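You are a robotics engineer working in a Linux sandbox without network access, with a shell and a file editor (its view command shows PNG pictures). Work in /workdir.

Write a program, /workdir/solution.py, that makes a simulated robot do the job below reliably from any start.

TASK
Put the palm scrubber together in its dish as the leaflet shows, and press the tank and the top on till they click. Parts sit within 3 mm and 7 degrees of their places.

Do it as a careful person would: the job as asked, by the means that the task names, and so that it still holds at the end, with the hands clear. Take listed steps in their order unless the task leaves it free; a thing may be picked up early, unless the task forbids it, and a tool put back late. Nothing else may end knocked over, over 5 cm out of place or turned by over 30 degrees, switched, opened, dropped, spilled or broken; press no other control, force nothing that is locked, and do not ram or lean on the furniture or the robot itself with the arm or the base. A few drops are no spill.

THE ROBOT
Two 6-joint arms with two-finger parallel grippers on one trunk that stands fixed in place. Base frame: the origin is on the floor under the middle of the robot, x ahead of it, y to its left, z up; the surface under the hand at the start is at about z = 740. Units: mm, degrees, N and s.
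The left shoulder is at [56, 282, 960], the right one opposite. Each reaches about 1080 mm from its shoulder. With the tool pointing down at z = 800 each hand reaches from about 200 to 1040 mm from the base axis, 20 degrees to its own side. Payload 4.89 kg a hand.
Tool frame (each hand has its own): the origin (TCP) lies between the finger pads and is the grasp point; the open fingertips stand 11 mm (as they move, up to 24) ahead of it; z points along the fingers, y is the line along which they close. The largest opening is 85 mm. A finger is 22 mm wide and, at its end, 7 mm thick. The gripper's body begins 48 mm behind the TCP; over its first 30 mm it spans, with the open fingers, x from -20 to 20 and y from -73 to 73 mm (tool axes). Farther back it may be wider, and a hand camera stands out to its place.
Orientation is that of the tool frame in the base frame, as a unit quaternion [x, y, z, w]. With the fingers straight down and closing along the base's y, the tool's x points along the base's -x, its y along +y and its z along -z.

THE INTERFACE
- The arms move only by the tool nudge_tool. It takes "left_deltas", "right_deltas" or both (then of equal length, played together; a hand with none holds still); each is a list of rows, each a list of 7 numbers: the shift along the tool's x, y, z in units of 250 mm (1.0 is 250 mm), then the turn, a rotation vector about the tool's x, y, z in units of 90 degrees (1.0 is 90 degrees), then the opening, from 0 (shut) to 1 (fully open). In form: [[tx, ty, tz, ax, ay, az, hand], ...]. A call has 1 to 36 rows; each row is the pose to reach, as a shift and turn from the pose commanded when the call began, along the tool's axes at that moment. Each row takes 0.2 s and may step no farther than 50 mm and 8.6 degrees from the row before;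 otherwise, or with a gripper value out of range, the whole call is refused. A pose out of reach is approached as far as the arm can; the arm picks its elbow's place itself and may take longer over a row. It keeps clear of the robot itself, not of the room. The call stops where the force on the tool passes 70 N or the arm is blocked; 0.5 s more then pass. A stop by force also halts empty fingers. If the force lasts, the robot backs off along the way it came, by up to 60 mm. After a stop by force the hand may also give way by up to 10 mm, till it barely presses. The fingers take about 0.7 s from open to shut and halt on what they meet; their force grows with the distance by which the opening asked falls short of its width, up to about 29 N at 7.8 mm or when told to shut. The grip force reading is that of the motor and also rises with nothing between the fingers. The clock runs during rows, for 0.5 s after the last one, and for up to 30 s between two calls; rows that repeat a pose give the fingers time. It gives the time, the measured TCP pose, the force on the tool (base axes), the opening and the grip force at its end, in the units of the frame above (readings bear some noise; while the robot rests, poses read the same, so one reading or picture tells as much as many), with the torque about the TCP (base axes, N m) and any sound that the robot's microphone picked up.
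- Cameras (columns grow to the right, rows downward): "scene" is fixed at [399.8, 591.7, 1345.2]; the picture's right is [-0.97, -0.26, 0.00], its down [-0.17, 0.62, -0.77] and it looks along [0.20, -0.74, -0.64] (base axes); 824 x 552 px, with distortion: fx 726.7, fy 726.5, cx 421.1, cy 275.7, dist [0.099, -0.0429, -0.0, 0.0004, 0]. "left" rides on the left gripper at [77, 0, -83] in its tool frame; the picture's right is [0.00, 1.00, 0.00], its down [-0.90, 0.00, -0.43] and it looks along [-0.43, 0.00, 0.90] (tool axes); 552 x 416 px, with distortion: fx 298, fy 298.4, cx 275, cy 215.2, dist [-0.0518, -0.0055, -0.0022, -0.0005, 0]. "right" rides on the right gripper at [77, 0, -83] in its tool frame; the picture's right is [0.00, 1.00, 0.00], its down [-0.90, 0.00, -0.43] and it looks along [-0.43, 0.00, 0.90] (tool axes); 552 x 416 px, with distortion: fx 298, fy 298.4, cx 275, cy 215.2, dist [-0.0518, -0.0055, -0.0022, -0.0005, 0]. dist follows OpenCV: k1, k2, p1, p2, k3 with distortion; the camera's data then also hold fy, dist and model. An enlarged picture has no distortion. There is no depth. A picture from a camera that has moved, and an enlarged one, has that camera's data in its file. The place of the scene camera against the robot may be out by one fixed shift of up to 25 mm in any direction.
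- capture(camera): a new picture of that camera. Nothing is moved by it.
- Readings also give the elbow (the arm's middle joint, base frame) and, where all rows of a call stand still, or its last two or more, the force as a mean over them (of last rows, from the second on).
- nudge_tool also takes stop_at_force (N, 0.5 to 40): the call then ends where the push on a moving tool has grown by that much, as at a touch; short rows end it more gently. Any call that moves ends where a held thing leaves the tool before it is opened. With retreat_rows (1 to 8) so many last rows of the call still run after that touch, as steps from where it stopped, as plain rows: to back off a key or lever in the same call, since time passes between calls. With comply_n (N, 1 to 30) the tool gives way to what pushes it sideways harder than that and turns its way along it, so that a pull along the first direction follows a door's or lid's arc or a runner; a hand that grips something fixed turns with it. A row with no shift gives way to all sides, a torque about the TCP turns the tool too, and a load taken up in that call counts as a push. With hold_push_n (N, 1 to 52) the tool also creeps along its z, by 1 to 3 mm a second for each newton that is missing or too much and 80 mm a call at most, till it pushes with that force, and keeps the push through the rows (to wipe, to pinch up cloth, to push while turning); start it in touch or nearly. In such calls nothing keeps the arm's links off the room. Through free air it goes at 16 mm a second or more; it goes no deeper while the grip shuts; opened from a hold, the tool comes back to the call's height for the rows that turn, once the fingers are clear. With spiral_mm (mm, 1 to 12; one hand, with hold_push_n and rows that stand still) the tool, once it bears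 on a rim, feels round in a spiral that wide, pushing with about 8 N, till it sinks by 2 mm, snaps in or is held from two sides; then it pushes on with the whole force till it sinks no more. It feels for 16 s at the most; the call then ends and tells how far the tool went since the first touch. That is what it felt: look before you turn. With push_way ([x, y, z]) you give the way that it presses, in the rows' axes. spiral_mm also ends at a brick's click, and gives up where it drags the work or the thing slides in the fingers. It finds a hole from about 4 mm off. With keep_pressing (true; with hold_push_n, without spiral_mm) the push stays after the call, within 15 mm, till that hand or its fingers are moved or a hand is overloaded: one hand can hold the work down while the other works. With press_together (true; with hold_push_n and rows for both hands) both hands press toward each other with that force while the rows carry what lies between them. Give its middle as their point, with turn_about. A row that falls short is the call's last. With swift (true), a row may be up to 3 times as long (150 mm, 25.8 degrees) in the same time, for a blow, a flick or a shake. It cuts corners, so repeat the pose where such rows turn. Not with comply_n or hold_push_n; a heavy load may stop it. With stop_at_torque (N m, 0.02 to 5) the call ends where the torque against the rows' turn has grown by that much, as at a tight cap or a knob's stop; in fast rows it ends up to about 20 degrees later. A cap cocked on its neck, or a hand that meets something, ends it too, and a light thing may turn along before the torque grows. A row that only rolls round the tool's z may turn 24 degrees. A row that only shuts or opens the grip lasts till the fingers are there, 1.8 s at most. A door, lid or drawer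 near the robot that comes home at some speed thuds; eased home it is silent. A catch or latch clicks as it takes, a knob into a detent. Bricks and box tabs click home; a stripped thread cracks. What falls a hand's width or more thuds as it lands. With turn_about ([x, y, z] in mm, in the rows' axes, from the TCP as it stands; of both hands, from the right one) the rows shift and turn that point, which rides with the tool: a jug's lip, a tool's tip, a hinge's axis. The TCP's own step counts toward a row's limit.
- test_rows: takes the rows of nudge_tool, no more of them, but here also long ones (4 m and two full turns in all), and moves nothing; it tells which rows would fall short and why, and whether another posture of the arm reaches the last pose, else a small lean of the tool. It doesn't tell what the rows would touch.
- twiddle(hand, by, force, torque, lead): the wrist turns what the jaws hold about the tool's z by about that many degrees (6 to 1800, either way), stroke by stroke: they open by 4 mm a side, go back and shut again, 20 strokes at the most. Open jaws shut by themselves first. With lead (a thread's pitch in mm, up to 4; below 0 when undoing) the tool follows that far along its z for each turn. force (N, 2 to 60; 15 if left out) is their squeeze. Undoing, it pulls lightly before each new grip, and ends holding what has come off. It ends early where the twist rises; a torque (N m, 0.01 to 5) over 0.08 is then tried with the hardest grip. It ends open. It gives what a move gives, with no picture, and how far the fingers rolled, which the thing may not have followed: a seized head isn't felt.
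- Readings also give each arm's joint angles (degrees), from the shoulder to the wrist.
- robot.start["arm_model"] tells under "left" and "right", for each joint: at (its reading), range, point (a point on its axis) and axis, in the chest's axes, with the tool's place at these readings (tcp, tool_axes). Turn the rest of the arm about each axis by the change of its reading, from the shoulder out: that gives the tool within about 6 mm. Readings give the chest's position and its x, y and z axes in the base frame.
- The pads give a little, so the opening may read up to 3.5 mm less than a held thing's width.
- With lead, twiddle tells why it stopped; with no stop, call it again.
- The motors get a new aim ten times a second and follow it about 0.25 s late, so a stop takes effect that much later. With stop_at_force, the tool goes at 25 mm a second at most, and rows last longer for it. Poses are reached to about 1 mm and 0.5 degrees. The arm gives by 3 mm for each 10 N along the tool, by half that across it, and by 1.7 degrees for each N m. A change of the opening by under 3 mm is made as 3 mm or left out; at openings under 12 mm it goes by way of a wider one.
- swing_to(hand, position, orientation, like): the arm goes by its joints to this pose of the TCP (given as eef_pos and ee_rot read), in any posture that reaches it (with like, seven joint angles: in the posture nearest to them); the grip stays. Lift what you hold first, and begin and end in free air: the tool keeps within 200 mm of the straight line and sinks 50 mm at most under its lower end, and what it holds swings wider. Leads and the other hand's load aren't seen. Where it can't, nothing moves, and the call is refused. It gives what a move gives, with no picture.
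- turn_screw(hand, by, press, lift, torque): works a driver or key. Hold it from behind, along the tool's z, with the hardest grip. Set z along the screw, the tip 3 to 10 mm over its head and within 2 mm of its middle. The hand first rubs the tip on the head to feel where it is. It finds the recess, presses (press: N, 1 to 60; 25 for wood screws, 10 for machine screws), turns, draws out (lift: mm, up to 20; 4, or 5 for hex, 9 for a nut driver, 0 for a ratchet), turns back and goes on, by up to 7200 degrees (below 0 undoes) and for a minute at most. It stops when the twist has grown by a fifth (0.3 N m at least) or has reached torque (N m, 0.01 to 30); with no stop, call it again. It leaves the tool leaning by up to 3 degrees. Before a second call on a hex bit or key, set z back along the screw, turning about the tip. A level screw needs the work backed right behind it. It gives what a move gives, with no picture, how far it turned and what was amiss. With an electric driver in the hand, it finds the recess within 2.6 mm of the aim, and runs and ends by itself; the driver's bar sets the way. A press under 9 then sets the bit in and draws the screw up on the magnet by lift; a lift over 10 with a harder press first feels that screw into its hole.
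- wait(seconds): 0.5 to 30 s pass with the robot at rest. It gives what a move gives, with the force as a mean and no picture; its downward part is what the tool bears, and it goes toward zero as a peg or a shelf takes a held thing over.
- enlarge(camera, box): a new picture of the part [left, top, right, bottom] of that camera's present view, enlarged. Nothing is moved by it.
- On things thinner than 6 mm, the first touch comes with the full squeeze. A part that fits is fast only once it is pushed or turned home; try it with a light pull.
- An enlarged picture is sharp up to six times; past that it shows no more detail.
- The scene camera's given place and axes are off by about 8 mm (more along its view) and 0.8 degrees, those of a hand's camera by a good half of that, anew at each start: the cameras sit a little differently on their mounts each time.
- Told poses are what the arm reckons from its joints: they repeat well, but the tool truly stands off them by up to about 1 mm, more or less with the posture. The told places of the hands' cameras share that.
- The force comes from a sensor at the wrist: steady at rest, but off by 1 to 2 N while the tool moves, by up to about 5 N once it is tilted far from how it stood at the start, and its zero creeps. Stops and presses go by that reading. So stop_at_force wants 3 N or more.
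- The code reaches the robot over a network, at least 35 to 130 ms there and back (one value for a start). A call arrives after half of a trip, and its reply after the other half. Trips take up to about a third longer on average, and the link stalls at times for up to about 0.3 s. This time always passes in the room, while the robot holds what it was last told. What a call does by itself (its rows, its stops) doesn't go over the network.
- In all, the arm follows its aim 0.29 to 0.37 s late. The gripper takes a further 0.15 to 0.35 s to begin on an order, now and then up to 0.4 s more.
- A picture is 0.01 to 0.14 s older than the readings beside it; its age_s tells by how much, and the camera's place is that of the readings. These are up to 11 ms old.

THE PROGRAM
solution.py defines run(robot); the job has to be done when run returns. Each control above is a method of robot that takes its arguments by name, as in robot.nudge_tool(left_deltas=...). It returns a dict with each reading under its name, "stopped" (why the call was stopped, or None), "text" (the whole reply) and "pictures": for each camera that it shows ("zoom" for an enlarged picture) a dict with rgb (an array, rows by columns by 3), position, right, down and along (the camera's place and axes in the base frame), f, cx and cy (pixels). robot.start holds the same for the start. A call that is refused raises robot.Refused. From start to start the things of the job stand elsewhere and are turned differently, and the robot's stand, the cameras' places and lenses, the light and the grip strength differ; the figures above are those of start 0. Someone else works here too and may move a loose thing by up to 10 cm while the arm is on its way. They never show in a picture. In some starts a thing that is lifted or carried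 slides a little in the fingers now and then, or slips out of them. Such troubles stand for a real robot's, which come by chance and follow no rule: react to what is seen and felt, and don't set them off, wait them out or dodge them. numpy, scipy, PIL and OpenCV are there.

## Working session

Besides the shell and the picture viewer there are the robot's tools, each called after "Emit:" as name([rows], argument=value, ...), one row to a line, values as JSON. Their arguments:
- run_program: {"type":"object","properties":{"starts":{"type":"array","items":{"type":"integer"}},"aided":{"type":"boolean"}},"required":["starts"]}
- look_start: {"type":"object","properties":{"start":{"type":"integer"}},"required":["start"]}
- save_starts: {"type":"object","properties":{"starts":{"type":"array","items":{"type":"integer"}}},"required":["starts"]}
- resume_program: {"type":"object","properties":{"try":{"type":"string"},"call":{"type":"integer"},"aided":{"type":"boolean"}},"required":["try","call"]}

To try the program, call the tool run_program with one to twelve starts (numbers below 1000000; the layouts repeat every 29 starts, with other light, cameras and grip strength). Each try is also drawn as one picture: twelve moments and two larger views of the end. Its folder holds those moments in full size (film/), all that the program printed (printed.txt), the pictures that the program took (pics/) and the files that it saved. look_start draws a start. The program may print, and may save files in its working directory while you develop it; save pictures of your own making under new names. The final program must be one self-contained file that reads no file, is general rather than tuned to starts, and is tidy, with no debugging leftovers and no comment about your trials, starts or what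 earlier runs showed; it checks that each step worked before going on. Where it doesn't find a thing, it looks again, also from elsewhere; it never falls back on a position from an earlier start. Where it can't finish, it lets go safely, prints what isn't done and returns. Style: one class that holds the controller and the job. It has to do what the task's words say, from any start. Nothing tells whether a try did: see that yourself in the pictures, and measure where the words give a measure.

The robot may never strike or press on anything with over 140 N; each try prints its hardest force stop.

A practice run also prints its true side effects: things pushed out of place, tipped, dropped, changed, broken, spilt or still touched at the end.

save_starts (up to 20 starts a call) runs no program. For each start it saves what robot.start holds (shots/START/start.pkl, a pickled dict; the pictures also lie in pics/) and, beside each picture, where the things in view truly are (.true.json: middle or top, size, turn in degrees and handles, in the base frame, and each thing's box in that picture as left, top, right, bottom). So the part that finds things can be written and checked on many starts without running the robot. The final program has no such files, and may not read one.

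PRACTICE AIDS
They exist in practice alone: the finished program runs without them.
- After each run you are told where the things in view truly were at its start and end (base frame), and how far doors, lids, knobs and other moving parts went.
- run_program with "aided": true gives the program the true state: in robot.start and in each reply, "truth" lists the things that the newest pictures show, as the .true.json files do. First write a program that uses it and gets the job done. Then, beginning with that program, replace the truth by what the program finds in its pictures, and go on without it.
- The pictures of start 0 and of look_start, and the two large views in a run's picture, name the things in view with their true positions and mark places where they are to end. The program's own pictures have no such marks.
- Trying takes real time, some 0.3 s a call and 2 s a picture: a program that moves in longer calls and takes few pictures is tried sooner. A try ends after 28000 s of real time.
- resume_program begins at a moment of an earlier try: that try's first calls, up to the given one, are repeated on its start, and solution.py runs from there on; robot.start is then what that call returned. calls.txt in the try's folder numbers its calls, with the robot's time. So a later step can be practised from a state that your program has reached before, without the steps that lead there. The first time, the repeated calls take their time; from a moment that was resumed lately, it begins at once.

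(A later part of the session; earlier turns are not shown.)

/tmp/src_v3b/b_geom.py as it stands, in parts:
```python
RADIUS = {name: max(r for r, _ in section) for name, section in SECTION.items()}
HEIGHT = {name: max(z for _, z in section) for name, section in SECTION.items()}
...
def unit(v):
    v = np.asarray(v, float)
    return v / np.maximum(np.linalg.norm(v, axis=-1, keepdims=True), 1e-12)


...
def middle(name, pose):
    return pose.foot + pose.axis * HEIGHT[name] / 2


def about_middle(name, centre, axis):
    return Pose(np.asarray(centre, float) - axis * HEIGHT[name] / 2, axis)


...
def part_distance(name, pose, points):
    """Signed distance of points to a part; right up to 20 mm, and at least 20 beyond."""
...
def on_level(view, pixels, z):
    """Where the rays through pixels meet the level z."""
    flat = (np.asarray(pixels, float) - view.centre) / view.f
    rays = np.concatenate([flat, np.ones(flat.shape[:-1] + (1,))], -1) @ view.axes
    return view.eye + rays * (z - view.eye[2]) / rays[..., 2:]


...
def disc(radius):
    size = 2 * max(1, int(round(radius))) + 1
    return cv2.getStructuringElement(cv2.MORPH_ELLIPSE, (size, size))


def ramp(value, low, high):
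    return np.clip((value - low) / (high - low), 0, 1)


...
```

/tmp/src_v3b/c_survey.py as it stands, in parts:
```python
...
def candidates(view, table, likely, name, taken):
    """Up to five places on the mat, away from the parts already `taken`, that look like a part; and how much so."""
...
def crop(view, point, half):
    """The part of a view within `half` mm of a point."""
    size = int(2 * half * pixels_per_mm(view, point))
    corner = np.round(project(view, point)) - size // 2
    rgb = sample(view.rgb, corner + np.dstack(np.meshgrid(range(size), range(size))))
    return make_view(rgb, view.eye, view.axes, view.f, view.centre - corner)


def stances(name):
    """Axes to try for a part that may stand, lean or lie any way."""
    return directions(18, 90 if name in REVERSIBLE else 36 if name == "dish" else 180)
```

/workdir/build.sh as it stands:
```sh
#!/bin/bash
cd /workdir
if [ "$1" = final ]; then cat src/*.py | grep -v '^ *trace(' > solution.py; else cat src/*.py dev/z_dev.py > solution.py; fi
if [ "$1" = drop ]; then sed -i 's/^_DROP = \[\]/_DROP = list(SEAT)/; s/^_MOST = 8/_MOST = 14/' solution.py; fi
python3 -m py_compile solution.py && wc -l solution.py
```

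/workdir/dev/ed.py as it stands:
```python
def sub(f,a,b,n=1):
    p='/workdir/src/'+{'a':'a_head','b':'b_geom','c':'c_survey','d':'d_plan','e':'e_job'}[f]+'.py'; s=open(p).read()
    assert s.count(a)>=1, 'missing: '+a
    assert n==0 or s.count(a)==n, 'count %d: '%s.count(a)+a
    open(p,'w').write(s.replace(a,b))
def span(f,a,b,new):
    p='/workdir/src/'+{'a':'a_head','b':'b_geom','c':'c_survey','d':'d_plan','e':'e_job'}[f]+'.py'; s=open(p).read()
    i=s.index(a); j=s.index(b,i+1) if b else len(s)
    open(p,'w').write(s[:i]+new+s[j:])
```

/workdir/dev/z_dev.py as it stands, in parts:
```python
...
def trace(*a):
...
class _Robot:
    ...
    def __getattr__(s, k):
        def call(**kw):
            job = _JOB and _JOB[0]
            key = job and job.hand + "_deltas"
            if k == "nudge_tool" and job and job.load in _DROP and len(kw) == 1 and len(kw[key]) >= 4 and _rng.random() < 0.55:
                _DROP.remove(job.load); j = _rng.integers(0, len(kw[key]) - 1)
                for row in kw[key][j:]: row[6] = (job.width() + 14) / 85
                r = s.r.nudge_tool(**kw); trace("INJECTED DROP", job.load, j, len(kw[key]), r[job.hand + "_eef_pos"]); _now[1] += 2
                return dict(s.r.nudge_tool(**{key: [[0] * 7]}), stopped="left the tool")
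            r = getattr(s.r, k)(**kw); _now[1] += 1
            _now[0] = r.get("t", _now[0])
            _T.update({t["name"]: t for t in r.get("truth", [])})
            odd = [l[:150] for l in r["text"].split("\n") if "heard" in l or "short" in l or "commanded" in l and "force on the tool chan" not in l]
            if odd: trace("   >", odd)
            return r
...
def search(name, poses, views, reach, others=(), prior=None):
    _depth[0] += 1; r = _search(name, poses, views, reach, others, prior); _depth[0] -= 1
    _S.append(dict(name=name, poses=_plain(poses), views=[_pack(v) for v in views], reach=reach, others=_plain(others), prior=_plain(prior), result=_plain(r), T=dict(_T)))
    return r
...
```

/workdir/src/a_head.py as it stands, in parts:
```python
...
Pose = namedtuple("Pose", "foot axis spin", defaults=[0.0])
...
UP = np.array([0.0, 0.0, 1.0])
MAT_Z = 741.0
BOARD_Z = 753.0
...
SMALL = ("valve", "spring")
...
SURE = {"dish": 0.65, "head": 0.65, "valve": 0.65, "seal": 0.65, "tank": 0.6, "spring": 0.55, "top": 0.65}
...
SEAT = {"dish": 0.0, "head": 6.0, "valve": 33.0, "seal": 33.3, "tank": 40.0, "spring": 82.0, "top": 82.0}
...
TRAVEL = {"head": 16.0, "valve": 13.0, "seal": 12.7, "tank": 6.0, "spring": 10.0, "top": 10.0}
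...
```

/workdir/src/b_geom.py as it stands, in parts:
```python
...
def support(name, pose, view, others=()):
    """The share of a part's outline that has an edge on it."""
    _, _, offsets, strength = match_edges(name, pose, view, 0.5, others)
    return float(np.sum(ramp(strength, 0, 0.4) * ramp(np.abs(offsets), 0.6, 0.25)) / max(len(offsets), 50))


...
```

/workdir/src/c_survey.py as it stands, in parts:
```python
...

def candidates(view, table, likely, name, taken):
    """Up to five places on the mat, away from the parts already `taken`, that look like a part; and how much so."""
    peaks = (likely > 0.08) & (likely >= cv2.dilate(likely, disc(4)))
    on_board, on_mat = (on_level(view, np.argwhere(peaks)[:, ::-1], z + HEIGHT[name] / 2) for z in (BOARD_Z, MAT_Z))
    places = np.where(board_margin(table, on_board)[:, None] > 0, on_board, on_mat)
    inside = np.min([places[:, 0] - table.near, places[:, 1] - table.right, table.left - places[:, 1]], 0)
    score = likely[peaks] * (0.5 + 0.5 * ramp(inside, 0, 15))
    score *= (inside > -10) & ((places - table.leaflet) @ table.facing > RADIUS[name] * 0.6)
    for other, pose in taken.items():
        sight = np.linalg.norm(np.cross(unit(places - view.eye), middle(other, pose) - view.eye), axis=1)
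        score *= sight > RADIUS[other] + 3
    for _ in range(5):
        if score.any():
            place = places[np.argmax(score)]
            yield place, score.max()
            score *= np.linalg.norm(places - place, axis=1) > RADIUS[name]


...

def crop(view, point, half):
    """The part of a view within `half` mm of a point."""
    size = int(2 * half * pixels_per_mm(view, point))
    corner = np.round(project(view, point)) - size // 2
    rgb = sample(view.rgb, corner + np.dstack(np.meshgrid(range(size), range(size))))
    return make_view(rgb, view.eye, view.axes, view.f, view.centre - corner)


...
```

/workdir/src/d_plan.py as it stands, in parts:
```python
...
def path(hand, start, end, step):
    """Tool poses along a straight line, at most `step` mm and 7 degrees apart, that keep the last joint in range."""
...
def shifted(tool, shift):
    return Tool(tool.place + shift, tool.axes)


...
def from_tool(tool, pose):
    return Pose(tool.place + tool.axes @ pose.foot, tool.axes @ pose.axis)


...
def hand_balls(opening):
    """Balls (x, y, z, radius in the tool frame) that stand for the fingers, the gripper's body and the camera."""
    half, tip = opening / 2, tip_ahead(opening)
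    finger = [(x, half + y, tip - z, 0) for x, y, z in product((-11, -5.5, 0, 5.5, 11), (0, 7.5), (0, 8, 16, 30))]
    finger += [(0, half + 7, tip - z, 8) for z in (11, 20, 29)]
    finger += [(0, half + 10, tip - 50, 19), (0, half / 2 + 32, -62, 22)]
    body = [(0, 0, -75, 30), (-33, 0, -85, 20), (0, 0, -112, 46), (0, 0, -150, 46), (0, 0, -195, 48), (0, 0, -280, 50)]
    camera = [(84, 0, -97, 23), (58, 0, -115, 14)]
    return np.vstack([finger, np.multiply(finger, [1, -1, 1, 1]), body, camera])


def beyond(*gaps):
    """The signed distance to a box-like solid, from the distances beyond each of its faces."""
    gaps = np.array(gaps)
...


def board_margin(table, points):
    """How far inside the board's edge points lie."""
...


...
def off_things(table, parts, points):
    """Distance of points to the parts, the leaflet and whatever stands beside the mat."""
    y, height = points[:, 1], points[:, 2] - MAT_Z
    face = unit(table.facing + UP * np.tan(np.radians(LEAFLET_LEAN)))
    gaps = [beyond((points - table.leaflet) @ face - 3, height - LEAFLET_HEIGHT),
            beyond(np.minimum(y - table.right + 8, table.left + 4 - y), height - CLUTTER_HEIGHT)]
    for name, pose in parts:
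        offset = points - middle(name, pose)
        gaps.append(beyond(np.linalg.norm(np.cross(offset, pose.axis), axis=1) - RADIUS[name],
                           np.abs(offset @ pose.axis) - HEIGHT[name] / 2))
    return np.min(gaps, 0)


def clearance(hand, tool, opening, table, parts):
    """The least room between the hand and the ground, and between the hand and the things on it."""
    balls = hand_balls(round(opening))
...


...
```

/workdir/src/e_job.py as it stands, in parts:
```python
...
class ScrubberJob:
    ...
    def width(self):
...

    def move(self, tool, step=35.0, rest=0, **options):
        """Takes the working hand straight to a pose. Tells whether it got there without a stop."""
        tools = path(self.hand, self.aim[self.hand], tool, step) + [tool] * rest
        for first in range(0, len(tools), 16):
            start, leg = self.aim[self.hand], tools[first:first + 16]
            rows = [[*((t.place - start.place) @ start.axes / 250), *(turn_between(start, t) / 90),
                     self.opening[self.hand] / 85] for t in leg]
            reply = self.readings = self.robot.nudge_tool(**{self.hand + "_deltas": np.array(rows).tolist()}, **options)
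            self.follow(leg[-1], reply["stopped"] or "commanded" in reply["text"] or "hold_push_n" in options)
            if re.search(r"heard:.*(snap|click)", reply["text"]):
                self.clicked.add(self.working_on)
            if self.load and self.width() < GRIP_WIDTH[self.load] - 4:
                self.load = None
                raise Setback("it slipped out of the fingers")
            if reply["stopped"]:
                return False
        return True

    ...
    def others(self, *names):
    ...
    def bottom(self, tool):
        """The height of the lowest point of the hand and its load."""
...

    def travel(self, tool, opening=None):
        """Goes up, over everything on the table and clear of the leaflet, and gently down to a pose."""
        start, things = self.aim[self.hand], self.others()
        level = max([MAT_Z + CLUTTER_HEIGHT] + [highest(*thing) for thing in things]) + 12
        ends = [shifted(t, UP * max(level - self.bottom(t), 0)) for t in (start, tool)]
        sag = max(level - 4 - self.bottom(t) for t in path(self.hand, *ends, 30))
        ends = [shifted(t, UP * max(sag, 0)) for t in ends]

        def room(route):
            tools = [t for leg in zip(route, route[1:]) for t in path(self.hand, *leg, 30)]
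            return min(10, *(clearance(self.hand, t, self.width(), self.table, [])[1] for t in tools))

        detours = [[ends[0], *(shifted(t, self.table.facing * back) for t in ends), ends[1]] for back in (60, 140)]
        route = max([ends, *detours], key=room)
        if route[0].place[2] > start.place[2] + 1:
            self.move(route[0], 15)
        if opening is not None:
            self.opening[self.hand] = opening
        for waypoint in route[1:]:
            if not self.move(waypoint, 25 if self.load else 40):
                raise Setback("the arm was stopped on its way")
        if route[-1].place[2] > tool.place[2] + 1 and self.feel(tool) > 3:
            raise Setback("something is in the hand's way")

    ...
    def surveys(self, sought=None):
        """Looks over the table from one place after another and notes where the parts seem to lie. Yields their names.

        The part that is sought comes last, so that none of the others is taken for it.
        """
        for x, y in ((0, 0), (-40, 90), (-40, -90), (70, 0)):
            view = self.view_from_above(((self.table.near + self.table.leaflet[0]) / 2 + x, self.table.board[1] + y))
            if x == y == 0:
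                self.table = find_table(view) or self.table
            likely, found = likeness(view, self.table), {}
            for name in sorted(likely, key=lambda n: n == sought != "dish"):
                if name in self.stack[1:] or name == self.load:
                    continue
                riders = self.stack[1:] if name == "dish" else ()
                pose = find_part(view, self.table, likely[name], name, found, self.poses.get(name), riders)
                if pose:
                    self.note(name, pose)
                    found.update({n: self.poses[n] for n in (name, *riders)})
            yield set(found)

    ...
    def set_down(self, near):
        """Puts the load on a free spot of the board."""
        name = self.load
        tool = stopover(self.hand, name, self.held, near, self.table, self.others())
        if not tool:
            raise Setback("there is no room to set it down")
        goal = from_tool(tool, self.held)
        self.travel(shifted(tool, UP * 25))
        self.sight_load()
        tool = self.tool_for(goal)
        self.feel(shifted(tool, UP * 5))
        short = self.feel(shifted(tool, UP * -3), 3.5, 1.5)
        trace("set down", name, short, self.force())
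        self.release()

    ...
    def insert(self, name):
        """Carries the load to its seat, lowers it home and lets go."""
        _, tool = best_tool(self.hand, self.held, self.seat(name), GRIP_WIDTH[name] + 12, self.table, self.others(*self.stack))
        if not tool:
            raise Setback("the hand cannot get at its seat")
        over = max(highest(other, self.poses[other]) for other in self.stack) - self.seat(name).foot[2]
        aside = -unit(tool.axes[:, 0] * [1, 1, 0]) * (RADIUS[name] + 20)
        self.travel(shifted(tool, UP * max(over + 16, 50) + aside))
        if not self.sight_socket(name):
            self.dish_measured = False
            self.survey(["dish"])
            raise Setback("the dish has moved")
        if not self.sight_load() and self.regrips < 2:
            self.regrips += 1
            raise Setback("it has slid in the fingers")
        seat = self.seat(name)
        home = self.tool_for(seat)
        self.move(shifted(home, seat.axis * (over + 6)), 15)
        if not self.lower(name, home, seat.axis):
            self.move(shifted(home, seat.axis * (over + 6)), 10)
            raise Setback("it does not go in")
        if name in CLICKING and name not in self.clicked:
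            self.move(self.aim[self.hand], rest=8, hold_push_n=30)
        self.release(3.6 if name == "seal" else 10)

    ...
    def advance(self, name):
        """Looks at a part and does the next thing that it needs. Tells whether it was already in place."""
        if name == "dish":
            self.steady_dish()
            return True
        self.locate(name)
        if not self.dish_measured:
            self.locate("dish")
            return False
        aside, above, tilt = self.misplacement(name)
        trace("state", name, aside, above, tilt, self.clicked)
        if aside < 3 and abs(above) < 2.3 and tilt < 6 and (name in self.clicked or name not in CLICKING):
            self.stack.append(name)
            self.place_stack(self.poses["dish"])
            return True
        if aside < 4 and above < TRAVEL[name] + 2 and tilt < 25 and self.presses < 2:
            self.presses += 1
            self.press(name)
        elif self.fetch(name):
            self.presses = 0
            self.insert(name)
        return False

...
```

```bash
cd /workdir && cat > /tmp/e1.py <<'EOF'
exec(open('/workdir/dev/ed.py').read())
sub('b', '''    """The share of a part's outline that has an edge on it."""''', '''    """The share of a part's outline that has an edge on it; less if only a short piece of the outline shows."""''')
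sub('b', 'max(len(offsets), 50))', 'max(len(offsets), 100))')
sub('d', '''that stand for the fingers, the gripper's body and the camera."""''', '''for the fingers, the gripper's body, the camera and its line of sight."""''')
sub('d', '(58, 0, -115, 14)]', '(58, 0, -115, 14), (50, 0, -44, 4), (31, 0, -16, 4)]')
sub('d', '''        gaps.append(beyond(np.linalg.norm(np.cross(offset, pose.axis), axis=1) - RADIUS[name],
                           np.abs(offset @ pose.axis) - HEIGHT[name] / 2))
''', '''        gap = beyond(np.linalg.norm(np.cross(offset, pose.axis), axis=1) - RADIUS[name],
                     np.abs(offset @ pose.axis) - HEIGHT[name] / 2)
        gaps.append(np.maximum(gap, part_distance(name, pose, points)) if name in ("dish", "head") else gap)
''')
span('c', 'def candidates(', 'def crop(', '''def candidates(view, table, likely, name, taken, dish=None):
    """Up to five places that look like a part, and how much so.

    They lie on the mat, away from the parts already `taken`; or, if its pose is given, on and against the dish.
    """
    peaks = (likely > 0.08) & (likely >= cv2.dilate(likely, disc(4)))
    on_dish, on_board, on_mat = (on_level(view, np.argwhere(peaks)[:, ::-1], z + HEIGHT[name] / 2)
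                                 for z in (BOARD_Z + HEIGHT["dish"], BOARD_Z, MAT_Z))
    places = on_dish if dish else np.where(board_margin(table, on_board)[:, None] > 0, on_board, on_mat)
    inside = np.min([places[:, 0] - table.near, places[:, 1] - table.right, table.left - places[:, 1]], 0)
    score = likely[peaks] * (0.5 + 0.5 * ramp(inside, 0, 15))
    score *= (inside > -10) & ((places - table.leaflet) @ table.facing > RADIUS[name] * 0.3)
    if dish:
        score *= np.linalg.norm((places - dish.foot)[:, :2], axis=1) < RADIUS["dish"] + RADIUS[name]
    for other, pose in taken.items():
        sight = np.linalg.norm(np.cross(unit(places - view.eye), middle(other, pose) - view.eye), axis=1)
        score *= sight > RADIUS[other] + 3
    for _ in range(5):
        if score.any():
            place = places[np.argmax(score)]
            yield place, score.max()
            score *= np.linalg.norm(places - place, axis=1) > RADIUS[name]


def find_part(view, name, places, before=None, riders=(), under=()):
    """A part's pose at one of some scored places in a view from above, or None.

    It is preferred where it was `before`. `riders` name the parts that sit on it; it may lie on the parts `under`.
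    """
    best = SURE[name] + 0.2, None
    for place, score in places:
        guesses = [about_middle(name, place, axis) for axis in stances(name)]
        hiding = [*under, *((rider, Pose(guesses[0].foot + UP * SEAT[rider], UP)) for rider in riders)]
        pose, share = search(name, guesses, [crop(view, place, RADIUS[name] * 2.2 + 5)], 3 + RADIUS[name] / 2, hiding,
                             (guesses[0], np.eye(3), [50, 50, 10 if under else 1], [1e3] * 3))
        trace("find", name, place, score, share, len(under))
        if name in SMALL:
            pose = about_middle(name, place, pose.axis)
        stayed = before is not None and np.linalg.norm(middle(name, pose) - middle(name, before)) < 20
        rank = share + min(score, 0.6) + 0.15 * stayed
        if share > SURE[name] * 0.65 and rank > best[0]:
            best = rank, pose
    return best[1]


''')
sub('e', '''                pose = find_part(view, self.table, likely[name], name, found, self.poses.get(name), riders)
''', '''                places = candidates(view, self.table, likely[name], name, found)
                pose = find_part(view, name, places, self.poses.get(name), riders)
                if not pose and name == sought != "dish":
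                    places = candidates(view, self.table, likely[name], name, {}, self.poses["dish"])
                    pose = find_part(view, name, places, under=self.hiding(name))
''')
sub('e', 'if aside < 4 and above < TRAVEL[name] + 2', 'if aside < 4 and -3 < above < TRAVEL[name] + 2')
sub('e', '''        tools = path(self.hand, self.aim[self.hand], tool, step) + [tool] * rest
''', '''        return self.play(path(self.hand, self.aim[self.hand], tool, step) + [tool] * rest, **options)

    def play(self, tools, **options):
        """Takes the working hand through poses, one to a row, and minds the load and the clicks on the way."""
''')
sub('e', '''    def travel(self, tool, opening=None):
        """Goes up, over everything on the table and clear of the leaflet, and gently down to a pose."""
''', '''    def carry(self, tool):
        """Takes the load to a pose. As far as the way is free it stays low over the board, where a fall does least."""
        start, things = self.aim[self.hand], self.others()
        if self.bottom(start) < BOARD_Z + 12 and len(self.poses) == len(SEAT):
            way = [shifted(t, UP * (BOARD_Z + 12 - self.bottom(t))) for t in [start, *path(self.hand, start, tool, 20)]]
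            centres = np.array([middle(self.load, from_tool(t, self.held)) for t in way])
            room = np.minimum(off_things(self.table, things, centres) - np.hypot(RADIUS[self.load], HEIGHT[self.load] / 2),
                              [clearance(self.hand, t, self.width(), self.table, things)[1] for t in way])
            free = np.cumprod(room[1:] > np.minimum(room[:-1] + 2, 12))
            trace("carry", self.load, free.sum(), len(free), room[:3])
            if self.play(path(self.hand, start, way[0], 8) + way[1:1 + free.sum()]) and free.all():
                self.move(tool, 8)
                return
        self.travel(tool)

    def travel(self, tool, opening=None):
        """Goes up, over everything on the table and clear of the leaflet, and gently down to a pose."""
''')
sub('e', 'self.travel(shifted(tool, UP * 25))', 'self.carry(shifted(tool, UP * 18))')
sub('e', 'self.travel(shifted(tool, UP * max(over + 16, 50) + aside))', 'self.carry(shifted(tool, UP * max(over + 16, 50) + aside))')
EOF
python3 /tmp/e1.py && sed -i 's/_rng.random() < 0.55/_rng.random() < 0.4/' dev/z_dev.py && ./build.sh drop
```

```text
1504 solution.py
```

Emit:
run_program(starts=[100], aided=true)

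```text
start 100: the program ran to its end; ended at 508 s after 333 calls; force stops 0; side effects: none; picture: runs/032_start100/film.png
truly, at the start (base frame, mm): scrubber dish middle [541.0, -33.0, 764.0], turned -110.0 degrees; bristle head middle [698.0, -21.0, 769.0], turned 112.0 degrees; soap valve middle [575.0, 115.0, 764.0], turned 148.0 degrees; tank seal middle [498.0, 139.0, 756.0], turned 136.0 degrees; pump spring middle [656.0, -185.0, 763.0], turned 30.0 degrees; soap tank middle [653.0, -122.0, 779.0], turned 109.0 degrees; pump top middle [557.0, -190.0, 768.0], turned -88.0 degrees; tray divider middle [575.0, -267.0, 766.0], turned 0.0 degrees; cloth tray middle [605.0, -430.0, 760.0], turned -90.0 degrees; striped glass cloth middle [497.0, 305.0, 750.0], its own corners [[601.0, 406.0, 745.0], [440.0, 432.0, 741.0], [404.0, 191.0, 741.0], [592.0, 192.0, 743.0]], 55% lying open; small grey board middle [586.0, -29.0, 747.0], turned -88.0 degrees; checked tea towel middle [707.0, 302.0, 754.0], its own corners [[754.0, 338.0, 748.0], [651.0, 414.0, 726.0], [604.0, 185.0, 748.0], [817.0, 208.0, 741.0]], 37% lying open; shortbread box middle [605.0, -660.0, 756.0], turned 3.0 degrees
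truly, at the end (base frame, mm): scrubber dish middle [542.0, -32.0, 764.0], turned -110.0 degrees; bristle head middle [543.0, -32.0, 779.0], turned 127.0 degrees; soap valve middle [543.0, -33.0, 797.0], turned 176.0 degrees; tank seal middle [543.0, -32.0, 789.0], turned 127.0 degrees; pump spring middle [543.0, -32.0, 845.0], turned 46.0 degrees; soap tank middle [543.0, -32.0, 819.0], turned 122.0 degrees; pump top middle [543.0, -32.0, 850.0], turned -71.0 degrees; lemon curd jar middle [485.0, -660.0, 766.0], turned -90.0 degrees; cloth tray middle [605.0, -430.0, 760.0], turned -90.0 degrees; striped glass cloth middle [497.0, 305.0, 750.0], its own corners [[601.0, 406.0, 745.0], [440.0, 432.0, 741.0], [404.0, 191.0, 741.0], [592.0, 192.0, 743.0]], 55% lying open; shortbread box middle [605.0, -660.0, 756.0], turned 3.0 degrees; plum jam jar middle [475.0, -755.0, 766.0], turned -90.0 degrees; tray divider middle [575.0, -267.0, 766.0], turned 0.0 degrees; fudge box middle [590.0, -750.0, 755.0], turned -4.0 degrees; checked tea towel middle [707.0, 302.0, 754.0], its own corners [[754.0, 338.0, 748.0], [651.0, 414.0, 726.0], [604.0, 185.0, 748.0], [817.0, 208.0, 741.0]], 37% lying open
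The scrubber is put together; the tank and the top have clicked.
```

```bash
cd /workdir; ./ev 032_start100 'INJECT|SETB|state|carry|press'
```

```text
 68 s53 state head 156.96 -10.18 20.06
 76 s55 carry head 4 7 [51.88 47.4 42.99]
 79 s55 INJECTED DROP head 0 4 [634.9, -13.7, 861.1]
 79 s55 SETBACK head it slipped out of the fingers
 111 s75 state head 85.55 -5.83 0.00
 120 s77 carry head 0 4 [ 8.29 -1.52 -6.6 ]
 138 s84 state head 0.09 -0.22 0.32
 142 s85 state valve 151.13 -32.80 0.00
 151 s87 carry valve 4 8 [42.78 47.67 55.46]
 153 s87 INJECTED DROP valve 1 4 [569.6, 48.3, 853.1]
 153 s87 SETBACK valve it slipped out of the fingers
 184 s105 state valve 84.53 -32.80 0.00
 193 s107 carry valve 1 6 [24.33 16.68 6.87]
 208 s115 state valve 0.43 0.41 0.00
 214 s116 state seal 177.08 -33.38 0.00
 223 s118 carry seal 6 10 [18.93 33.73 48.54]
 223 s118 INJECTED DROP seal 2 8 [534.1, 65.4, 793.6]
 223 s118 SETBACK seal it slipped out of the fingers
 234 s119 state seal 172.50 -33.38 0.00
 243 s121 carry seal 5 10 [23.09 37.46 51.84]
 261 s128 state seal 0.85 -0.19 0.84
 266 s129 state tank 143.34 -40.18 0.00
 276 s131 carry tank 3 9 [17.16 29. 36.16]
 277 s131 INJECTED DROP tank 1 4 [630.0, -83.3, 861.2]
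 277 s131 SETBACK tank it slipped out of the fingers
 308 s146 state tank 102.07 -40.18 0.00
 317 s148 carry tank 1 7 [22.95 12.21 2.14]
 338 s155 state tank 1.10 -0.50 0.19 {'tank'}
 344 s156 state spring 190.43 -82.55 0.00 {'tank'}
 357 s158 carry spring 6 12 [43.1 47.04 44.62]
 357 s158 INJECTED DROP spring 0 8 [612.4, -99.9, 797.5]
 357 s158 SETBACK spring it slipped out of the fingers
 368 s159 state spring 189.91 -82.55 0.00 {'tank'}
 380 s161 carry spring 6 12 [43.43 47.03 44.69]
 398 s169 state spring 1.63 -0.10 0.00 {'tank'}
 408 s170 state top 158.25 -82.35 0.00 {'tank'}
 419 s172 carry top 3 12 [26.07 39.22 40.1 ]
 419 s172 INJECTED DROP top 3 5 [563.7, -145.0, 792.6]
 428 s176 SETBACK top it has slid in the fingers
 450 s180 state top 117.44 -82.15 0.08 {'tank'}
 463 s182 carry top 3 8 [28.62 24.59 19.96]
 485 s189 state top 1.17 0.34 0.35 {'tank'}
 493 s189 press top -0.28 [-0.1 -0.4 3.6]
 501 s192 state top 1.41 -0.85 0.28 {'top', 'tank'}
```

Emit:
run_program(starts=[101,111,114,115,102,103], aided=true)

```text
start 101: the program ran to its end; ended at 465 s after 299 calls; force stops 0; side effects: none; picture: runs/033_start101/film.png
truly, at the start (base frame, mm): scrubber dish middle [731.0, 77.0, 764.0], turned -153.0 degrees; bristle head middle [752.0, 199.0, 773.0], turned 25.0 degrees; soap valve middle [618.0, 68.0, 764.0], turned 25.0 degrees; tank seal middle [599.0, 142.0, 756.0], turned -72.0 degrees; pump spring middle [638.0, -92.0, 763.0], turned 147.0 degrees; soap tank middle [730.0, -35.0, 779.0], turned -90.0 degrees; pump top middle [716.0, -115.0, 768.0], turned -167.0 degrees; cloth tray middle [705.0, -330.0, 760.0], turned -90.0 degrees; tray divider middle [675.0, -167.0, 766.0], turned 0.0 degrees; shortbread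 box middle [705.0, -560.0, 756.0], turned 3.0 degrees; lemon curd jar middle [585.0, -560.0, 766.0], turned -90.0 degrees; striped glass cloth middle [598.0, 405.0, 750.0], its own corners [[701.0, 506.0, 745.0], [540.0, 532.0, 741.0], [504.0, 291.0, 741.0], [692.0, 291.0, 743.0]], 55% lying open; small grey board middle [695.0, 70.0, 747.0], turned -90.0 degrees; checked tea towel middle [807.0, 401.0, 754.0], its own corners [[854.0, 437.0, 748.0], [751.0, 514.0, 726.0], [705.0, 285.0, 748.0], [917.0, 307.0, 741.0]], 37% lying open; fudge box middle [690.0, -650.0, 755.0], turned -4.0 degrees; plum jam jar middle [575.0, -655.0, 766.0], turned -90.0 degrees
truly, at the end (base frame, mm): scrubber dish middle [731.0, 77.0, 764.0], turned -153.0 degrees; bristle head middle [732.0, 77.0, 779.0], turned -8.0 degrees; soap valve middle [732.0, 77.0, 797.0], turned 14.0 degrees; tank seal middle [732.0, 77.0, 789.0], turned -98.0 degrees; pump spring middle [732.0, 77.0, 845.0], turned 161.0 degrees; soap tank middle [732.0, 77.0, 819.0], turned -72.0 degrees; pump top middle [732.0, 77.0, 850.0], turned -108.0 degrees; lemon curd jar middle [585.0, -560.0, 766.0], turned -90.0 degrees; plum jam jar middle [575.0, -655.0, 766.0], turned -90.0 degrees; striped glass cloth middle [598.0, 405.0, 750.0], its own corners [[701.0, 506.0, 745.0], [540.0, 532.0, 741.0], [504.0, 291.0, 741.0], [692.0, 291.0, 743.0]], 55% lying open; shortbread box middle [705.0, -560.0, 756.0], turned 3.0 degrees; fudge box middle [690.0, -650.0, 755.0], turned -4.0 degrees; cloth tray middle [705.0, -330.0, 760.0], turned -90.0 degrees; brown carton left bottom flap middle [600.0, -805.0, 748.0], turned to 0.0 degrees (shut 90.0, open 0.0); brown carton front bottom flap middle [596.0, -830.0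, 742.0], turned to 0.0 degrees (shut 90.0, open 0.0)
truly, parts that move: brown carton left bottom flap turns from 90 (shut) to 0 (open) degrees: 0 at the start, 0 to 0 on the way, 0 at the end; brown carton front bottom flap turns from 90 (shut) to 0 (open) degrees: 0 at the start, 0 to 0 on the way, 0 at the end
The scrubber is put together; the tank and the top have clicked.

start 111: the program ran to its end; ended at 465 s after 231 calls; force stops 0; side effects: none; picture: runs/033_start111/film.png
truly, at the start (base frame, mm): scrubber dish middle [691.0, -110.0, 764.0], turned 25.0 degrees; bristle head middle [794.0, 61.0, 773.0], turned -130.0 degrees; soap valve middle [809.0, -107.0, 764.0], turned -30.0 degrees; tank seal middle [700.0, 90.0, 756.0], turned -147.0 degrees; pump spring middle [779.0, -256.0, 763.0], turned 45.0 degrees; soap tank middle [845.0, -42.0, 779.0], turned 119.0 degrees; pump top middle [641.0, -212.0, 764.0], turned 148.0 degrees; striped glass cloth middle [647.0, 255.0, 750.0], its own corners [[751.0, 356.0, 745.0], [590.0, 382.0, 741.0], [554.0, 141.0, 741.0], [742.0, 142.0, 743.0]], 55% lying open; tray divider middle [725.0, -317.0, 766.0], turned 0.0 degrees; small grey board middle [761.0, -79.0, 747.0], turned -95.0 degrees; checked tea towel middle [857.0, 252.0, 754.0], its own corners [[904.0, 288.0, 748.0], [801.0, 364.0, 726.0], [754.0, 135.0, 748.0], [967.0, 158.0, 741.0]], 37% lying open; cloth tray middle [755.0, -480.0, 760.0], turned -90.0 degrees
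truly, at the end (base frame, mm): scrubber dish middle [691.0, -110.0, 764.0], turned 25.0 degrees; bristle head middle [791.0, -171.0, 773.0], turned -62.0 degrees; soap valve middle [809.0, -107.0, 764.0], turned -30.0 degrees; tank seal middle [700.0, 90.0, 756.0], turned -147.0 degrees; pump spring middle [779.0, -256.0, 763.0], turned 45.0 degrees; soap tank middle [845.0, -42.0, 779.0], turned 119.0 degrees; pump top middle [641.0, -212.0, 764.0], turned 148.0 degrees; lemon curd jar middle [635.0, -710.0, 766.0], turned -90.0 degrees; striped glass cloth middle [647.0, 255.0, 750.0], its own corners [[751.0, 356.0, 745.0], [590.0, 382.0, 741.0], [554.0, 141.0, 741.0], [742.0, 142.0, 743.0]], 55% lying open; cloth tray middle [755.0, -480.0, 760.0], turned -90.0 degrees; tray divider middle [725.0, -317.0, 766.0], turned 0.0 degrees; plum jam jar middle [625.0, -805.0, 766.0], turned -90.0 degrees; shortbread box middle [755.0, -710.0, 756.0], turned 3.0 degrees
Not done (head: it is not to be seen). Still to be mounted: head, valve, seal, tank, spring, top

start 114: the program ran to its end; ended at 552 s after 366 calls; force stops 0; side effects: none; picture: runs/033_start114/film.png
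truly, at the start (base frame, mm): scrubber dish middle [619.0, -37.0, 764.0], turned 13.0 degrees; bristle head middle [657.0, 131.0, 773.0], turned -21.0 degrees; soap valve middle [763.0, 151.0, 764.0], turned 176.0 degrees; tank seal middle [721.0, -52.0, 756.0], turned 28.0 degrees; pump spring middle [671.0, -133.0, 763.0], turned 14.0 degrees; soap tank middle [774.0, -196.0, 779.0], turned -81.0 degrees; pump top middle [638.0, -204.0, 768.0], turned -59.0 degrees; striped glass cloth middle [598.0, 305.0, 750.0], its own corners [[701.0, 406.0, 745.0], [540.0, 432.0, 741.0], [504.0, 191.0, 741.0], [692.0, 191.0, 743.0]], 55% lying open; cloth tray middle [705.0, -430.0, 760.0], turned -90.0 degrees; tray divider middle [675.0, -267.0, 766.0], turned 0.0 degrees; small grey board middle [706.0, -31.0, 747.0], turned -92.0 degrees; checked tea towel middle [807.0, 301.0, 754.0], its own corners [[854.0, 337.0, 748.0], [751.0, 414.0, 726.0], [705.0, 185.0, 748.0], [917.0, 207.0, 741.0]], 37% lying open; lemon curd jar middle [585.0, -660.0, 766.0], turned -90.0 degrees; shortbread box middle [705.0, -660.0, 756.0], turned 3.0 degrees
truly, at the end (base frame, mm): scrubber dish middle [641.0, -38.0, 764.0], turned 13.0 degrees; bristle head middle [642.0, -37.0, 779.0], turned -54.0 degrees; soap valve middle [641.0, -36.0, 797.0], turned 142.0 degrees; tank seal middle [641.0, -36.0, 789.0], turned 29.0 degrees; pump spring middle [641.0, -36.0, 845.0], turned 17.0 degrees; soap tank middle [642.0, -37.0, 819.0], turned -64.0 degrees; pump top middle [642.0, -37.0, 850.0], turned -63.0 degrees; lemon curd jar middle [585.0, -660.0, 766.0], turned -90.0 degrees; striped glass cloth middle [598.0, 305.0, 750.0], its own corners [[701.0, 406.0, 745.0], [540.0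, 432.0, 741.0], [504.0, 191.0, 741.0], [692.0, 191.0, 743.0]], 55% lying open; plum jam jar middle [575.0, -755.0, 766.0], turned -90.0 degrees; cloth tray middle [705.0, -430.0, 760.0], turned -90.0 degrees; shortbread box middle [705.0, -660.0, 756.0], turned 3.0 degrees; tray divider middle [675.0, -267.0, 766.0], turned 0.0 degrees; fudge box middle [690.0, -750.0, 755.0], turned -4.0 degrees
The scrubber is put together; the tank and the top have clicked.

start 115: the program ran to its end; ended at 516 s after 343 calls; force stops 0; side effects: none; picture: runs/033_start115/film.png
truly, at the start (base frame, mm): scrubber dish middle [513.0, 124.0, 764.0], turned 24.0 degrees; bristle head middle [634.0, 156.0, 773.0], turned 63.0 degrees; soap valve middle [687.0, 279.0, 764.0], turned 129.0 degrees; tank seal middle [594.0, 245.0, 756.0], turned -164.0 degrees; pump spring middle [630.0, -42.0, 763.0], turned -140.0 degrees; soap tank middle [667.0, 31.0, 779.0], turned -115.0 degrees; pump top middle [508.0, -71.0, 765.0], turned -138.0 degrees; striped glass cloth middle [498.0, 455.0, 750.0], its own corners [[601.0, 556.0, 745.0], [440.0, 582.0, 741.0], [404.0, 341.0, 741.0], [592.0, 341.0, 743.0]], 55% lying open; tray divider middle [575.0, -117.0, 766.0], turned 0.0 degrees; checked tea towel middle [707.0, 451.0, 754.0], its own corners [[754.0, 487.0, 748.0], [651.0, 564.0, 726.0], [605.0, 335.0, 748.0], [817.0, 357.0, 741.0]], 37% lying open; cloth tray middle [605.0, -280.0, 760.0], turned -90.0 degrees; small grey board middle [595.0, 120.0, 747.0], turned -90.0 degrees
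truly, at the end (base frame, mm): scrubber dish middle [528.0, 125.0, 764.0], turned 21.0 degrees; bristle head middle [529.0, 124.0, 779.0], turned 64.0 degrees; soap valve middle [529.0, 124.0, 797.0], turned 107.0 degrees; tank seal middle [529.0, 124.0, 789.0], turned 176.0 degrees; pump spring middle [529.0, 124.0, 845.0], turned -121.0 degrees; soap tank middle [529.0, 124.0, 819.0], turned -118.0 degrees; pump top middle [529.0, 124.0, 850.0], turned -71.0 degrees; lemon curd jar middle [485.0, -510.0, 766.0], turned -90.0 degrees; plum jam jar middle [475.0, -605.0, 766.0], turned -90.0 degrees; striped glass cloth middle [498.0, 455.0, 750.0], its own corners [[601.0, 556.0, 745.0], [440.0, 582.0, 741.0], [404.0, 341.0, 741.0], [592.0, 341.0, 743.0]], 55% lying open; shortbread box middle [605.0, -510.0, 756.0], turned 3.0 degrees; fudge box middle [590.0, -600.0, 755.0], turned -4.0 degrees; brown carton left bottom flap middle [500.0, -755.0, 748.0], turned to 0.0 degrees (shut 90.0, open 0.0); checked tea towel middle [707.0, 451.0, 754.0], its own corners [[754.0, 487.0, 748.0], [651.0, 564.0, 726.0], [605.0, 335.0, 748.0], [817.0, 357.0, 741.0]], 37% lying open; cloth tray middle [605.0, -280.0, 760.0], turned -90.0 degrees; brown carton front bottom flap middle [496.0, -780.0, 742.0], turned to 0.0 degrees (shut 90.0, open 0.0)
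truly, parts that move: brown carton left bottom flap turns from 90 (shut) to 0 (open) degrees: 0 at the start, 0 to 0 on the way, 0 at the end; brown carton front bottom flap turns from 90 (shut) to 0 (open) degrees: 0 at the start, 0 to 0 on the way, 0 at the end
The scrubber is put together; the tank and the top have clicked.

start 102: the program ran to its end; ended at 470 s after 231 calls; force stops 0; side effects: none; picture: runs/033_start102/film.png
truly, at the start (base frame, mm): scrubber dish middle [642.0, 25.0, 764.0], turned -170.0 degrees; bristle head middle [763.0, 224.0, 768.0], turned 43.0 degrees; soap valve middle [556.0, -121.0, 764.0], turned -115.0 degrees; tank seal middle [549.0, 216.0, 756.0], turned -1.0 degrees; pump spring middle [521.0, 84.0, 751.0], turned -89.0 degrees; soap tank middle [758.0, 64.0, 774.0], turned 31.0 degrees; pump top middle [535.0, 26.0, 764.0], turned -165.0 degrees; striped glass cloth middle [547.0, 405.0, 750.0], its own corners [[651.0, 506.0, 745.0], [490.0, 532.0, 741.0], [454.0, 291.0, 741.0], [641.0, 292.0, 743.0]], 55% lying open; cloth tray middle [655.0, -330.0, 760.0], turned -90.0 degrees; small grey board middle [645.0, 70.0, 747.0], turned -90.0 degrees; tray divider middle [625.0, -167.0, 766.0], turned 0.0 degrees; checked tea towel middle [757.0, 402.0, 754.0], its own corners [[804.0, 438.0, 748.0], [701.0, 514.0, 726.0], [654.0, 285.0, 748.0], [867.0, 308.0, 741.0]], 37% lying open; shortbread box middle [655.0, -560.0, 756.0], turned 3.0 degrees; lemon curd jar middle [535.0, -560.0, 766.0], turned -90.0 degrees; fudge box middle [640.0, -650.0, 755.0], turned -4.0 degrees
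truly, at the end (base frame, mm): scrubber dish middle [642.0, 25.0, 764.0], turned -170.0 degrees; bristle head middle [794.0, 147.0, 767.0], turned 146.0 degrees; soap valve middle [556.0, -121.0, 764.0], turned -115.0 degrees; tank seal middle [549.0, 216.0, 756.0], turned -1.0 degrees; pump spring middle [521.0, 84.0, 751.0], turned -89.0 degrees; soap tank middle [758.0, 64.0, 774.0], turned 31.0 degrees; pump top middle [535.0, 26.0, 764.0], turned -165.0 degrees; lemon curd jar middle [535.0, -560.0, 766.0], turned -90.0 degrees; striped glass cloth middle [547.0, 405.0, 750.0], its own corners [[651.0, 506.0, 745.0], [490.0, 532.0, 741.0], [454.0, 291.0, 741.0], [641.0, 292.0, 743.0]], 55% lying open; plum jam jar middle [525.0, -655.0, 766.0], turned -90.0 degrees; shortbread box middle [655.0, -560.0, 756.0], turned 3.0 degrees; fudge box middle [640.0, -650.0, 755.0], turned -4.0 degrees; cloth tray middle [655.0, -330.0, 760.0], turned -90.0 degrees; brown carton left bottom flap middle [550.0, -805.0, 748.0], turned to 0.0 degrees (shut 90.0, open 0.0); checked tea towel middle [757.0, 402.0, 754.0], its own corners [[804.0, 438.0, 748.0], [701.0, 514.0, 726.0], [654.0, 285.0, 748.0], [867.0, 308.0, 741.0]], 37% lying open; brown carton front bottom flap middle [546.0, -830.0, 742.0], turned to 0.0 degrees (shut 90.0, open 0.0)
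truly, parts that move: brown carton left bottom flap turns from 90 (shut) to 0 (open) degrees: 0 at the start, 0 to 0 on the way, 0 at the end; brown carton front bottom flap turns from 90 (shut) to 0 (open) degrees: 0 at the start, 0 to 0 on the way, 0 at the end; brown carton left wall turns from 90 (shut) to 0 (open) degrees: 2 at the start, 2 to 2 on the way, 2 at the end
Not done (head: it is not to be seen). Still to be mounted: head, valve, seal, tank, spring, top

start 103: the program ran to its end; ended at 547 s after 358 calls; force stops 0; side effects: none; picture: runs/033_start103/film.png
truly, at the start (base frame, mm): scrubber dish middle [570.0, 51.0, 764.0], turned 70.0 degrees; bristle head middle [726.0, 65.0, 773.0], turned 127.0 degrees; soap valve middle [560.0, 180.0, 764.0], turned -148.0 degrees; tank seal middle [657.0, 177.0, 756.0], turned 70.0 degrees; pump spring middle [554.0, -128.0, 763.0], turned -170.0 degrees; soap tank middle [783.0, -21.0, 766.0], turned 86.0 degrees; pump top middle [613.0, -168.0, 768.0], turned 88.0 degrees; tray divider middle [625.0, -217.0, 766.0], turned 0.0 degrees; cloth tray middle [655.0, -380.0, 760.0], turned -90.0 degrees; striped glass cloth middle [548.0, 355.0, 750.0], its own corners [[651.0, 456.0, 745.0], [490.0, 482.0, 741.0], [454.0, 241.0, 741.0], [642.0, 241.0, 743.0]], 55% lying open; small grey board middle [645.0, 20.0, 747.0], turned -90.0 degrees; checked tea towel middle [757.0, 351.0, 754.0], its own corners [[804.0, 387.0, 748.0], [701.0, 464.0, 726.0], [655.0, 235.0, 748.0], [867.0, 257.0, 741.0]], 37% lying open
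truly, at the end (base frame, mm): scrubber dish middle [570.0, 51.0, 764.0], turned 70.0 degrees; bristle head middle [571.0, 50.0, 779.0], turned 111.0 degrees; soap valve middle [571.0, 50.0, 797.0], turned -160.0 degrees; tank seal middle [571.0, 50.0, 789.0], turned 48.0 degrees; pump spring middle [571.0, 50.0, 845.0], turned -160.0 degrees; soap tank middle [571.0, 50.0, 819.0], turned -57.0 degrees; pump top middle [571.0, 50.0, 850.0], turned 138.0 degrees; lemon curd jar middle [535.0, -610.0, 766.0], turned -90.0 degrees; striped glass cloth middle [548.0, 355.0, 750.0], its own corners [[651.0, 456.0, 745.0], [490.0, 482.0, 741.0], [454.0, 241.0, 741.0], [642.0, 241.0, 743.0]], 55% lying open; plum jam jar middle [525.0, -705.0, 766.0], turned -90.0 degrees; shortbread box middle [655.0, -610.0, 756.0], turned 3.0 degrees; cloth tray middle [655.0, -380.0, 760.0], turned -90.0 degrees; fudge box middle [640.0, -700.0, 755.0], turned -4.0 degrees; tray divider middle [625.0, -217.0, 766.0], turned 0.0 degrees; checked tea towel middle [757.0, 351.0, 754.0], its own corners [[804.0, 387.0, 748.0], [701.0, 464.0, 726.0], [655.0, 235.0, 748.0], [867.0, 257.0, 741.0]], 37% lying open; brown carton left bottom flap middle [550.0, -855.0, 748.0], turned to 0.0 degrees (shut 90.0, open 0.0)
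truly, parts that move: brown carton left bottom flap turns from 90 (shut) to 0 (open) degrees: 0 at the start, 0 to 0 on the way, 0 at the end
The scrubber is put together; the tank and the top have clicked.
```

```bash
cd /workdir; for s in 111 102; do echo == $s; ./ev 033_start$s 'INJECT|SETB|state|carry|press|find (head|tank|dish)|inspect' 150 | head -44; done;  awk '$1>=460' runs/032_start100/out.txt | cut -c1-220
```

```text
== 111
 14 s2 find dish [ 692.69 -112.78 764.25] 0.76 0.90 0
 14 s3 find dish [ 541.42 -139.57 752.25] 0.05 0.06 0
 14 s7 find head [799.55 57.45 773. ] 0.90 0.84 0
 14 s8 find head [858.93 -44.67 773. ] 0.79 0.49 0
 14 s9 find head [ 879.95 -306.89 761. ] 0.25 0.31 0
 14 s10 find head [666.06 139.94 761. ] 0.23 0.21 0
 14 s11 find head [543.48 76.45 761. ] 0.22 0.32 0
 14 s12 find tank [839.33 -47.52 779. ] 0.79 0.70 0
 14 s13 find tank [ 555.3 -308.13 767. ] 0.40 0.30 0
 14 s14 find tank [ 877.53 -303.79 767. ] 0.27 0.24 0
 14 s15 find tank [544.22 81.54 767. ] 0.24 0.24 0
 14 s16 find tank [ 542.77 -233.47 767. ] 0.24 0.17 0
 53 s32 find dish [ 690.73 -110.78 764.25] 0.85 0.87 0
 53 s33 find dish [ 535.62 -147.99 752.25] 0.08 0.73 0
 53 s36 find head [797.27 62.18 773. ] 0.89 0.86 0
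 53 s37 find head [856.48 -40.82 773. ] 0.81 0.48 0
 53 s38 find head [ 537.37 -309.88 761. ] 0.46 0.23 0
 53 s39 find head [537.37 95.24 761. ] 0.28 0.28 0
 53 s40 find head [537.37 -28.42 761. ] 0.25 0.29 0
 53 s41 find tank [852.82 -41.34 779. ] 0.81 0.77 0
 53 s42 find tank [ 538.57 -305.29 767. ] 0.47 0.11 0
 53 s43 find tank [ 538.57 -242.34 767. ] 0.30 0.24 0
 53 s44 find tank [538.57 91.45 767. ] 0.30 0.26 0
 53 s45 find tank [538.57 -30.55 767. ] 0.27 0.23 0
 74 s53 inspect dish 0.91 ERR [ 1.1 -1.1 0.3] tilt 0.0/0 at [691.0, -110.0, 764.0]
 102 s60 inspect head 0.96 ERR [0.3 0.3 0. ] tilt 0.0/0 at [794.0, 61.0, 773.0]
 102 s60 state head 200.36 -6.00 0.00
 111 s62 carry head 6 11 [40.8 44.53 33.86]
 117 s66 INJECTED DROP head 1 4 [691.7, -110.8, 821.3]
 117 s66 SETBACK head it slipped out of the fingers
 126 s67 inspect head 0.15 ERR [ 1. 237.8 23.3] tilt 118.3/180 at [791.0, -171.0, 773.0]
 130 s69 find dish [ 690.08 -110.14 764.25] 0.70 0.86 0
 130 s70 find dish [ 796.06 -178.58 764.25] 0.28 0.22 0
 130 s73 find tank [834.72 -43.58 779. ] 0.87 0.79 0
 130 s74 find tank [ 541.39 -310.1 767. ] 0.50 0.17 0
 130 s75 find tank [771.86 81.23 779. ] 0.44 0.22 0
 130 s76 find tank [541.39 -99.49 767. ] 0.23 0.24 0
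 130 s77 find tank [ 541.39 -156.16 767. ] 0.23 0.25 0
 130 s84 find head [660.39 144.32 761. ] 0.24 0.29 0
 130 s85 find head [ 540.19 -102.3 761. ] 0.22 0.29 0
 130 s86 find head [ 540.19 -153.54 761. ] 0.22 0.31 0
 130 s87 find head [ 540.19 -215.8 761. ] 0.22 0.30 0
 130 s88 find head [540.19 7.36 761. ] 0.22 0.29 0
 130 s89 find head [ 666.48 -118.64 795.5 ] 0.22 0.36 1
== 102
 19 s2 find dish [636.14 30.34 764.25] 0.52 0.94 0
 19 s5 find head [769.98 234.44 761. ] 0.85 0.58 0
 19 s6 find head [779.27 68.18 761. ] 0.71 0.48 0
 19 s7 find head [ 789.05 -154.32 761. ] 0.42 0.30 0
 19 s8 find head [557.75 299.96 761. ] 0.24 0.28 0
 19 s9 find head [702.5 291.16 761. ] 0.16 0.28 0
 19 s10 find tank [749.75 68.22 767. ] 0.94 0.76 0
 19 s11 find tank [ 786.89 -151.24 767. ] 0.44 0.22 0
 19 s12 find tank [ 811.97 -149.79 767. ] 0.41 0.22 0
 19 s13 find tank [678.8 262.95 779. ] 0.28 0.24 0
 19 s14 find tank [681.15 236.69 779. ] 0.27 0.23 0
 58 s30 find dish [637.91 26.86 764.25] 0.57 0.96 0
 58 s33 find head [770.81 229.39 761. ] 0.85 0.80 0
 58 s34 find head [780.1 64.14 761. ] 0.71 0.46 0
 58 s35 find head [ 788.41 -159.28 761. ] 0.42 0.40 0
 58 s36 find head [559.12 295.87 761. ] 0.24 0.29 0
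 58 s37 find head [703.83 286.1 761. ] 0.17 0.29 0
 58 s38 find tank [749.51 64.77 767. ] 0.94 0.73 0
 58 s39 find tank [ 454.87 -160.43 767. ] 0.49 0.28 0
 58 s40 find tank [ 786.16 -156.09 767. ] 0.45 0.23 0
 58 s41 find tank [638.99 231.04 779. ] 0.31 0.26 0
 58 s42 find tank [677.44 257.29 779. ] 0.29 0.28 0
 80 s50 inspect dish 0.94 ERR [-0. 1.5 0.8] tilt 0.0/0 at [642.0, 25.0, 764.0]
 84 s51 inspect head 0.96 ERR [-0.7 0.9 0.3] tilt 16.6/17 at [763.0, 224.0, 768.0]
 84 s51 state head 232.01 -11.29 16.63
 92 s53 carry head 5 13 [28.82 43.58 49.18]
 95 s53 INJECTED DROP head 2 4 [735.1, 139.7, 857.0]
 95 s53 SETBACK head it slipped out of the fingers
 102 s54 inspect head 0.24 ERR [-37.6 68.7 7.3] tilt 82.5/127 at [794.0, 147.0, 767.0]
 106 s56 find dish [638.7 25.89 764.25] 0.63 0.95 0
 106 s59 find tank [749.1 64.65 767. ] 0.94 0.75 0
 106 s60 find tank [ 786.16 -156.22 767. ] 0.44 0.21 0
 106 s61 find tank [640.73 229.92 779. ] 0.29 0.30 0
 106 s62 find tank [671.61 231.79 779. ] 0.29 0.22 0
 106 s63 find tank [667.4 265.95 779. ] 0.28 0.26 0
 106 s70 find head [559.58 295.85 761. ] 0.24 0.28 0
 106 s71 find head [704.48 286.1 761. ] 0.17 0.26 0
 106 s72 find head [657.09 34.34 795.5 ] 0.29 0.39 1
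 106 s73 find head [611.24 23.55 795.5 ] 0.16 0.50 1
 124 s74 find dish [637.81 28.83 764.25] 0.45 0.94 0
 124 s75 find dish [807.45 148.65 752.25] 0.30 0.20 0
 124 s78 find tank [748.02 66.25 767. ] 0.95 0.59 0
 124 s79 find tank [796.65 57.58 767. ] 0.60 0.29 0
 124 s80 find tank [683.03 269.42 767. ] 0.25 0.22 0
  460 c306 s182 still there top 0.96 [ 0.15  0.16 -0.08]
  463 c307 s182 grip top 45.20 [ 0.44 -0.57  0.18] [ 0.4 -0.4 -0.6]
  463 c307 s182 carry top 3 8 [28.62 24.59 19.96]
  468 c311 s183 socket tank 0.84 [ 0.13  0.03 -0.11] 0.08 ERR [1.1 0.9 0.2] tilt 0.1/0 at [542.0, -33.0, 819.0]
  468 c312 s186 load top choice 1 (0.38 [-3.39  0.56 -0.01] 0.16) (0.87 [ 0.02  0.6  -6.44] 0.57) (0.87 [ 0.1   0.61 -6.56] 0.60) ERR [1.  1.3 0.2] tilt 0.6/1 at [579.0, -11.0, 907.0]
  474 c315 s186 lower top offset [0. 0. 0.] at [ 0.09 -0.1   0.97] short -0.31
  485 c323 s188 inspect dish 0.93 ERR [0.5 0.4 0.7] tilt 0.0/0 at [542.0, -32.0, 764.0]
  485 c323 s189 inspect top 0.96 ERR [ 0.6  1.2 -0.2] tilt 0.4/0 at [543.0, -33.0, 851.0]
  485 c323 s189 state top 1.17 0.34 0.35 {'tank'}
  493 c325 s189 press top -0.28 [-0.1 -0.4  3.6]
  496 c326 s189    > ['heard: snap']
  501 c331 s191 inspect dish 0.91 ERR [0.7 0.4 0.5] tilt 0.0/0 at [542.0, -32.0, 764.0]
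  501 c331 s192 inspect top 0.94 ERR [ 1.   0.8 -0.6] tilt 0.3/0 at [543.0, -32.0, 850.0]
  501 c331 s192 state top 1.41 -0.85 0.28 {'top', 'tank'}
```

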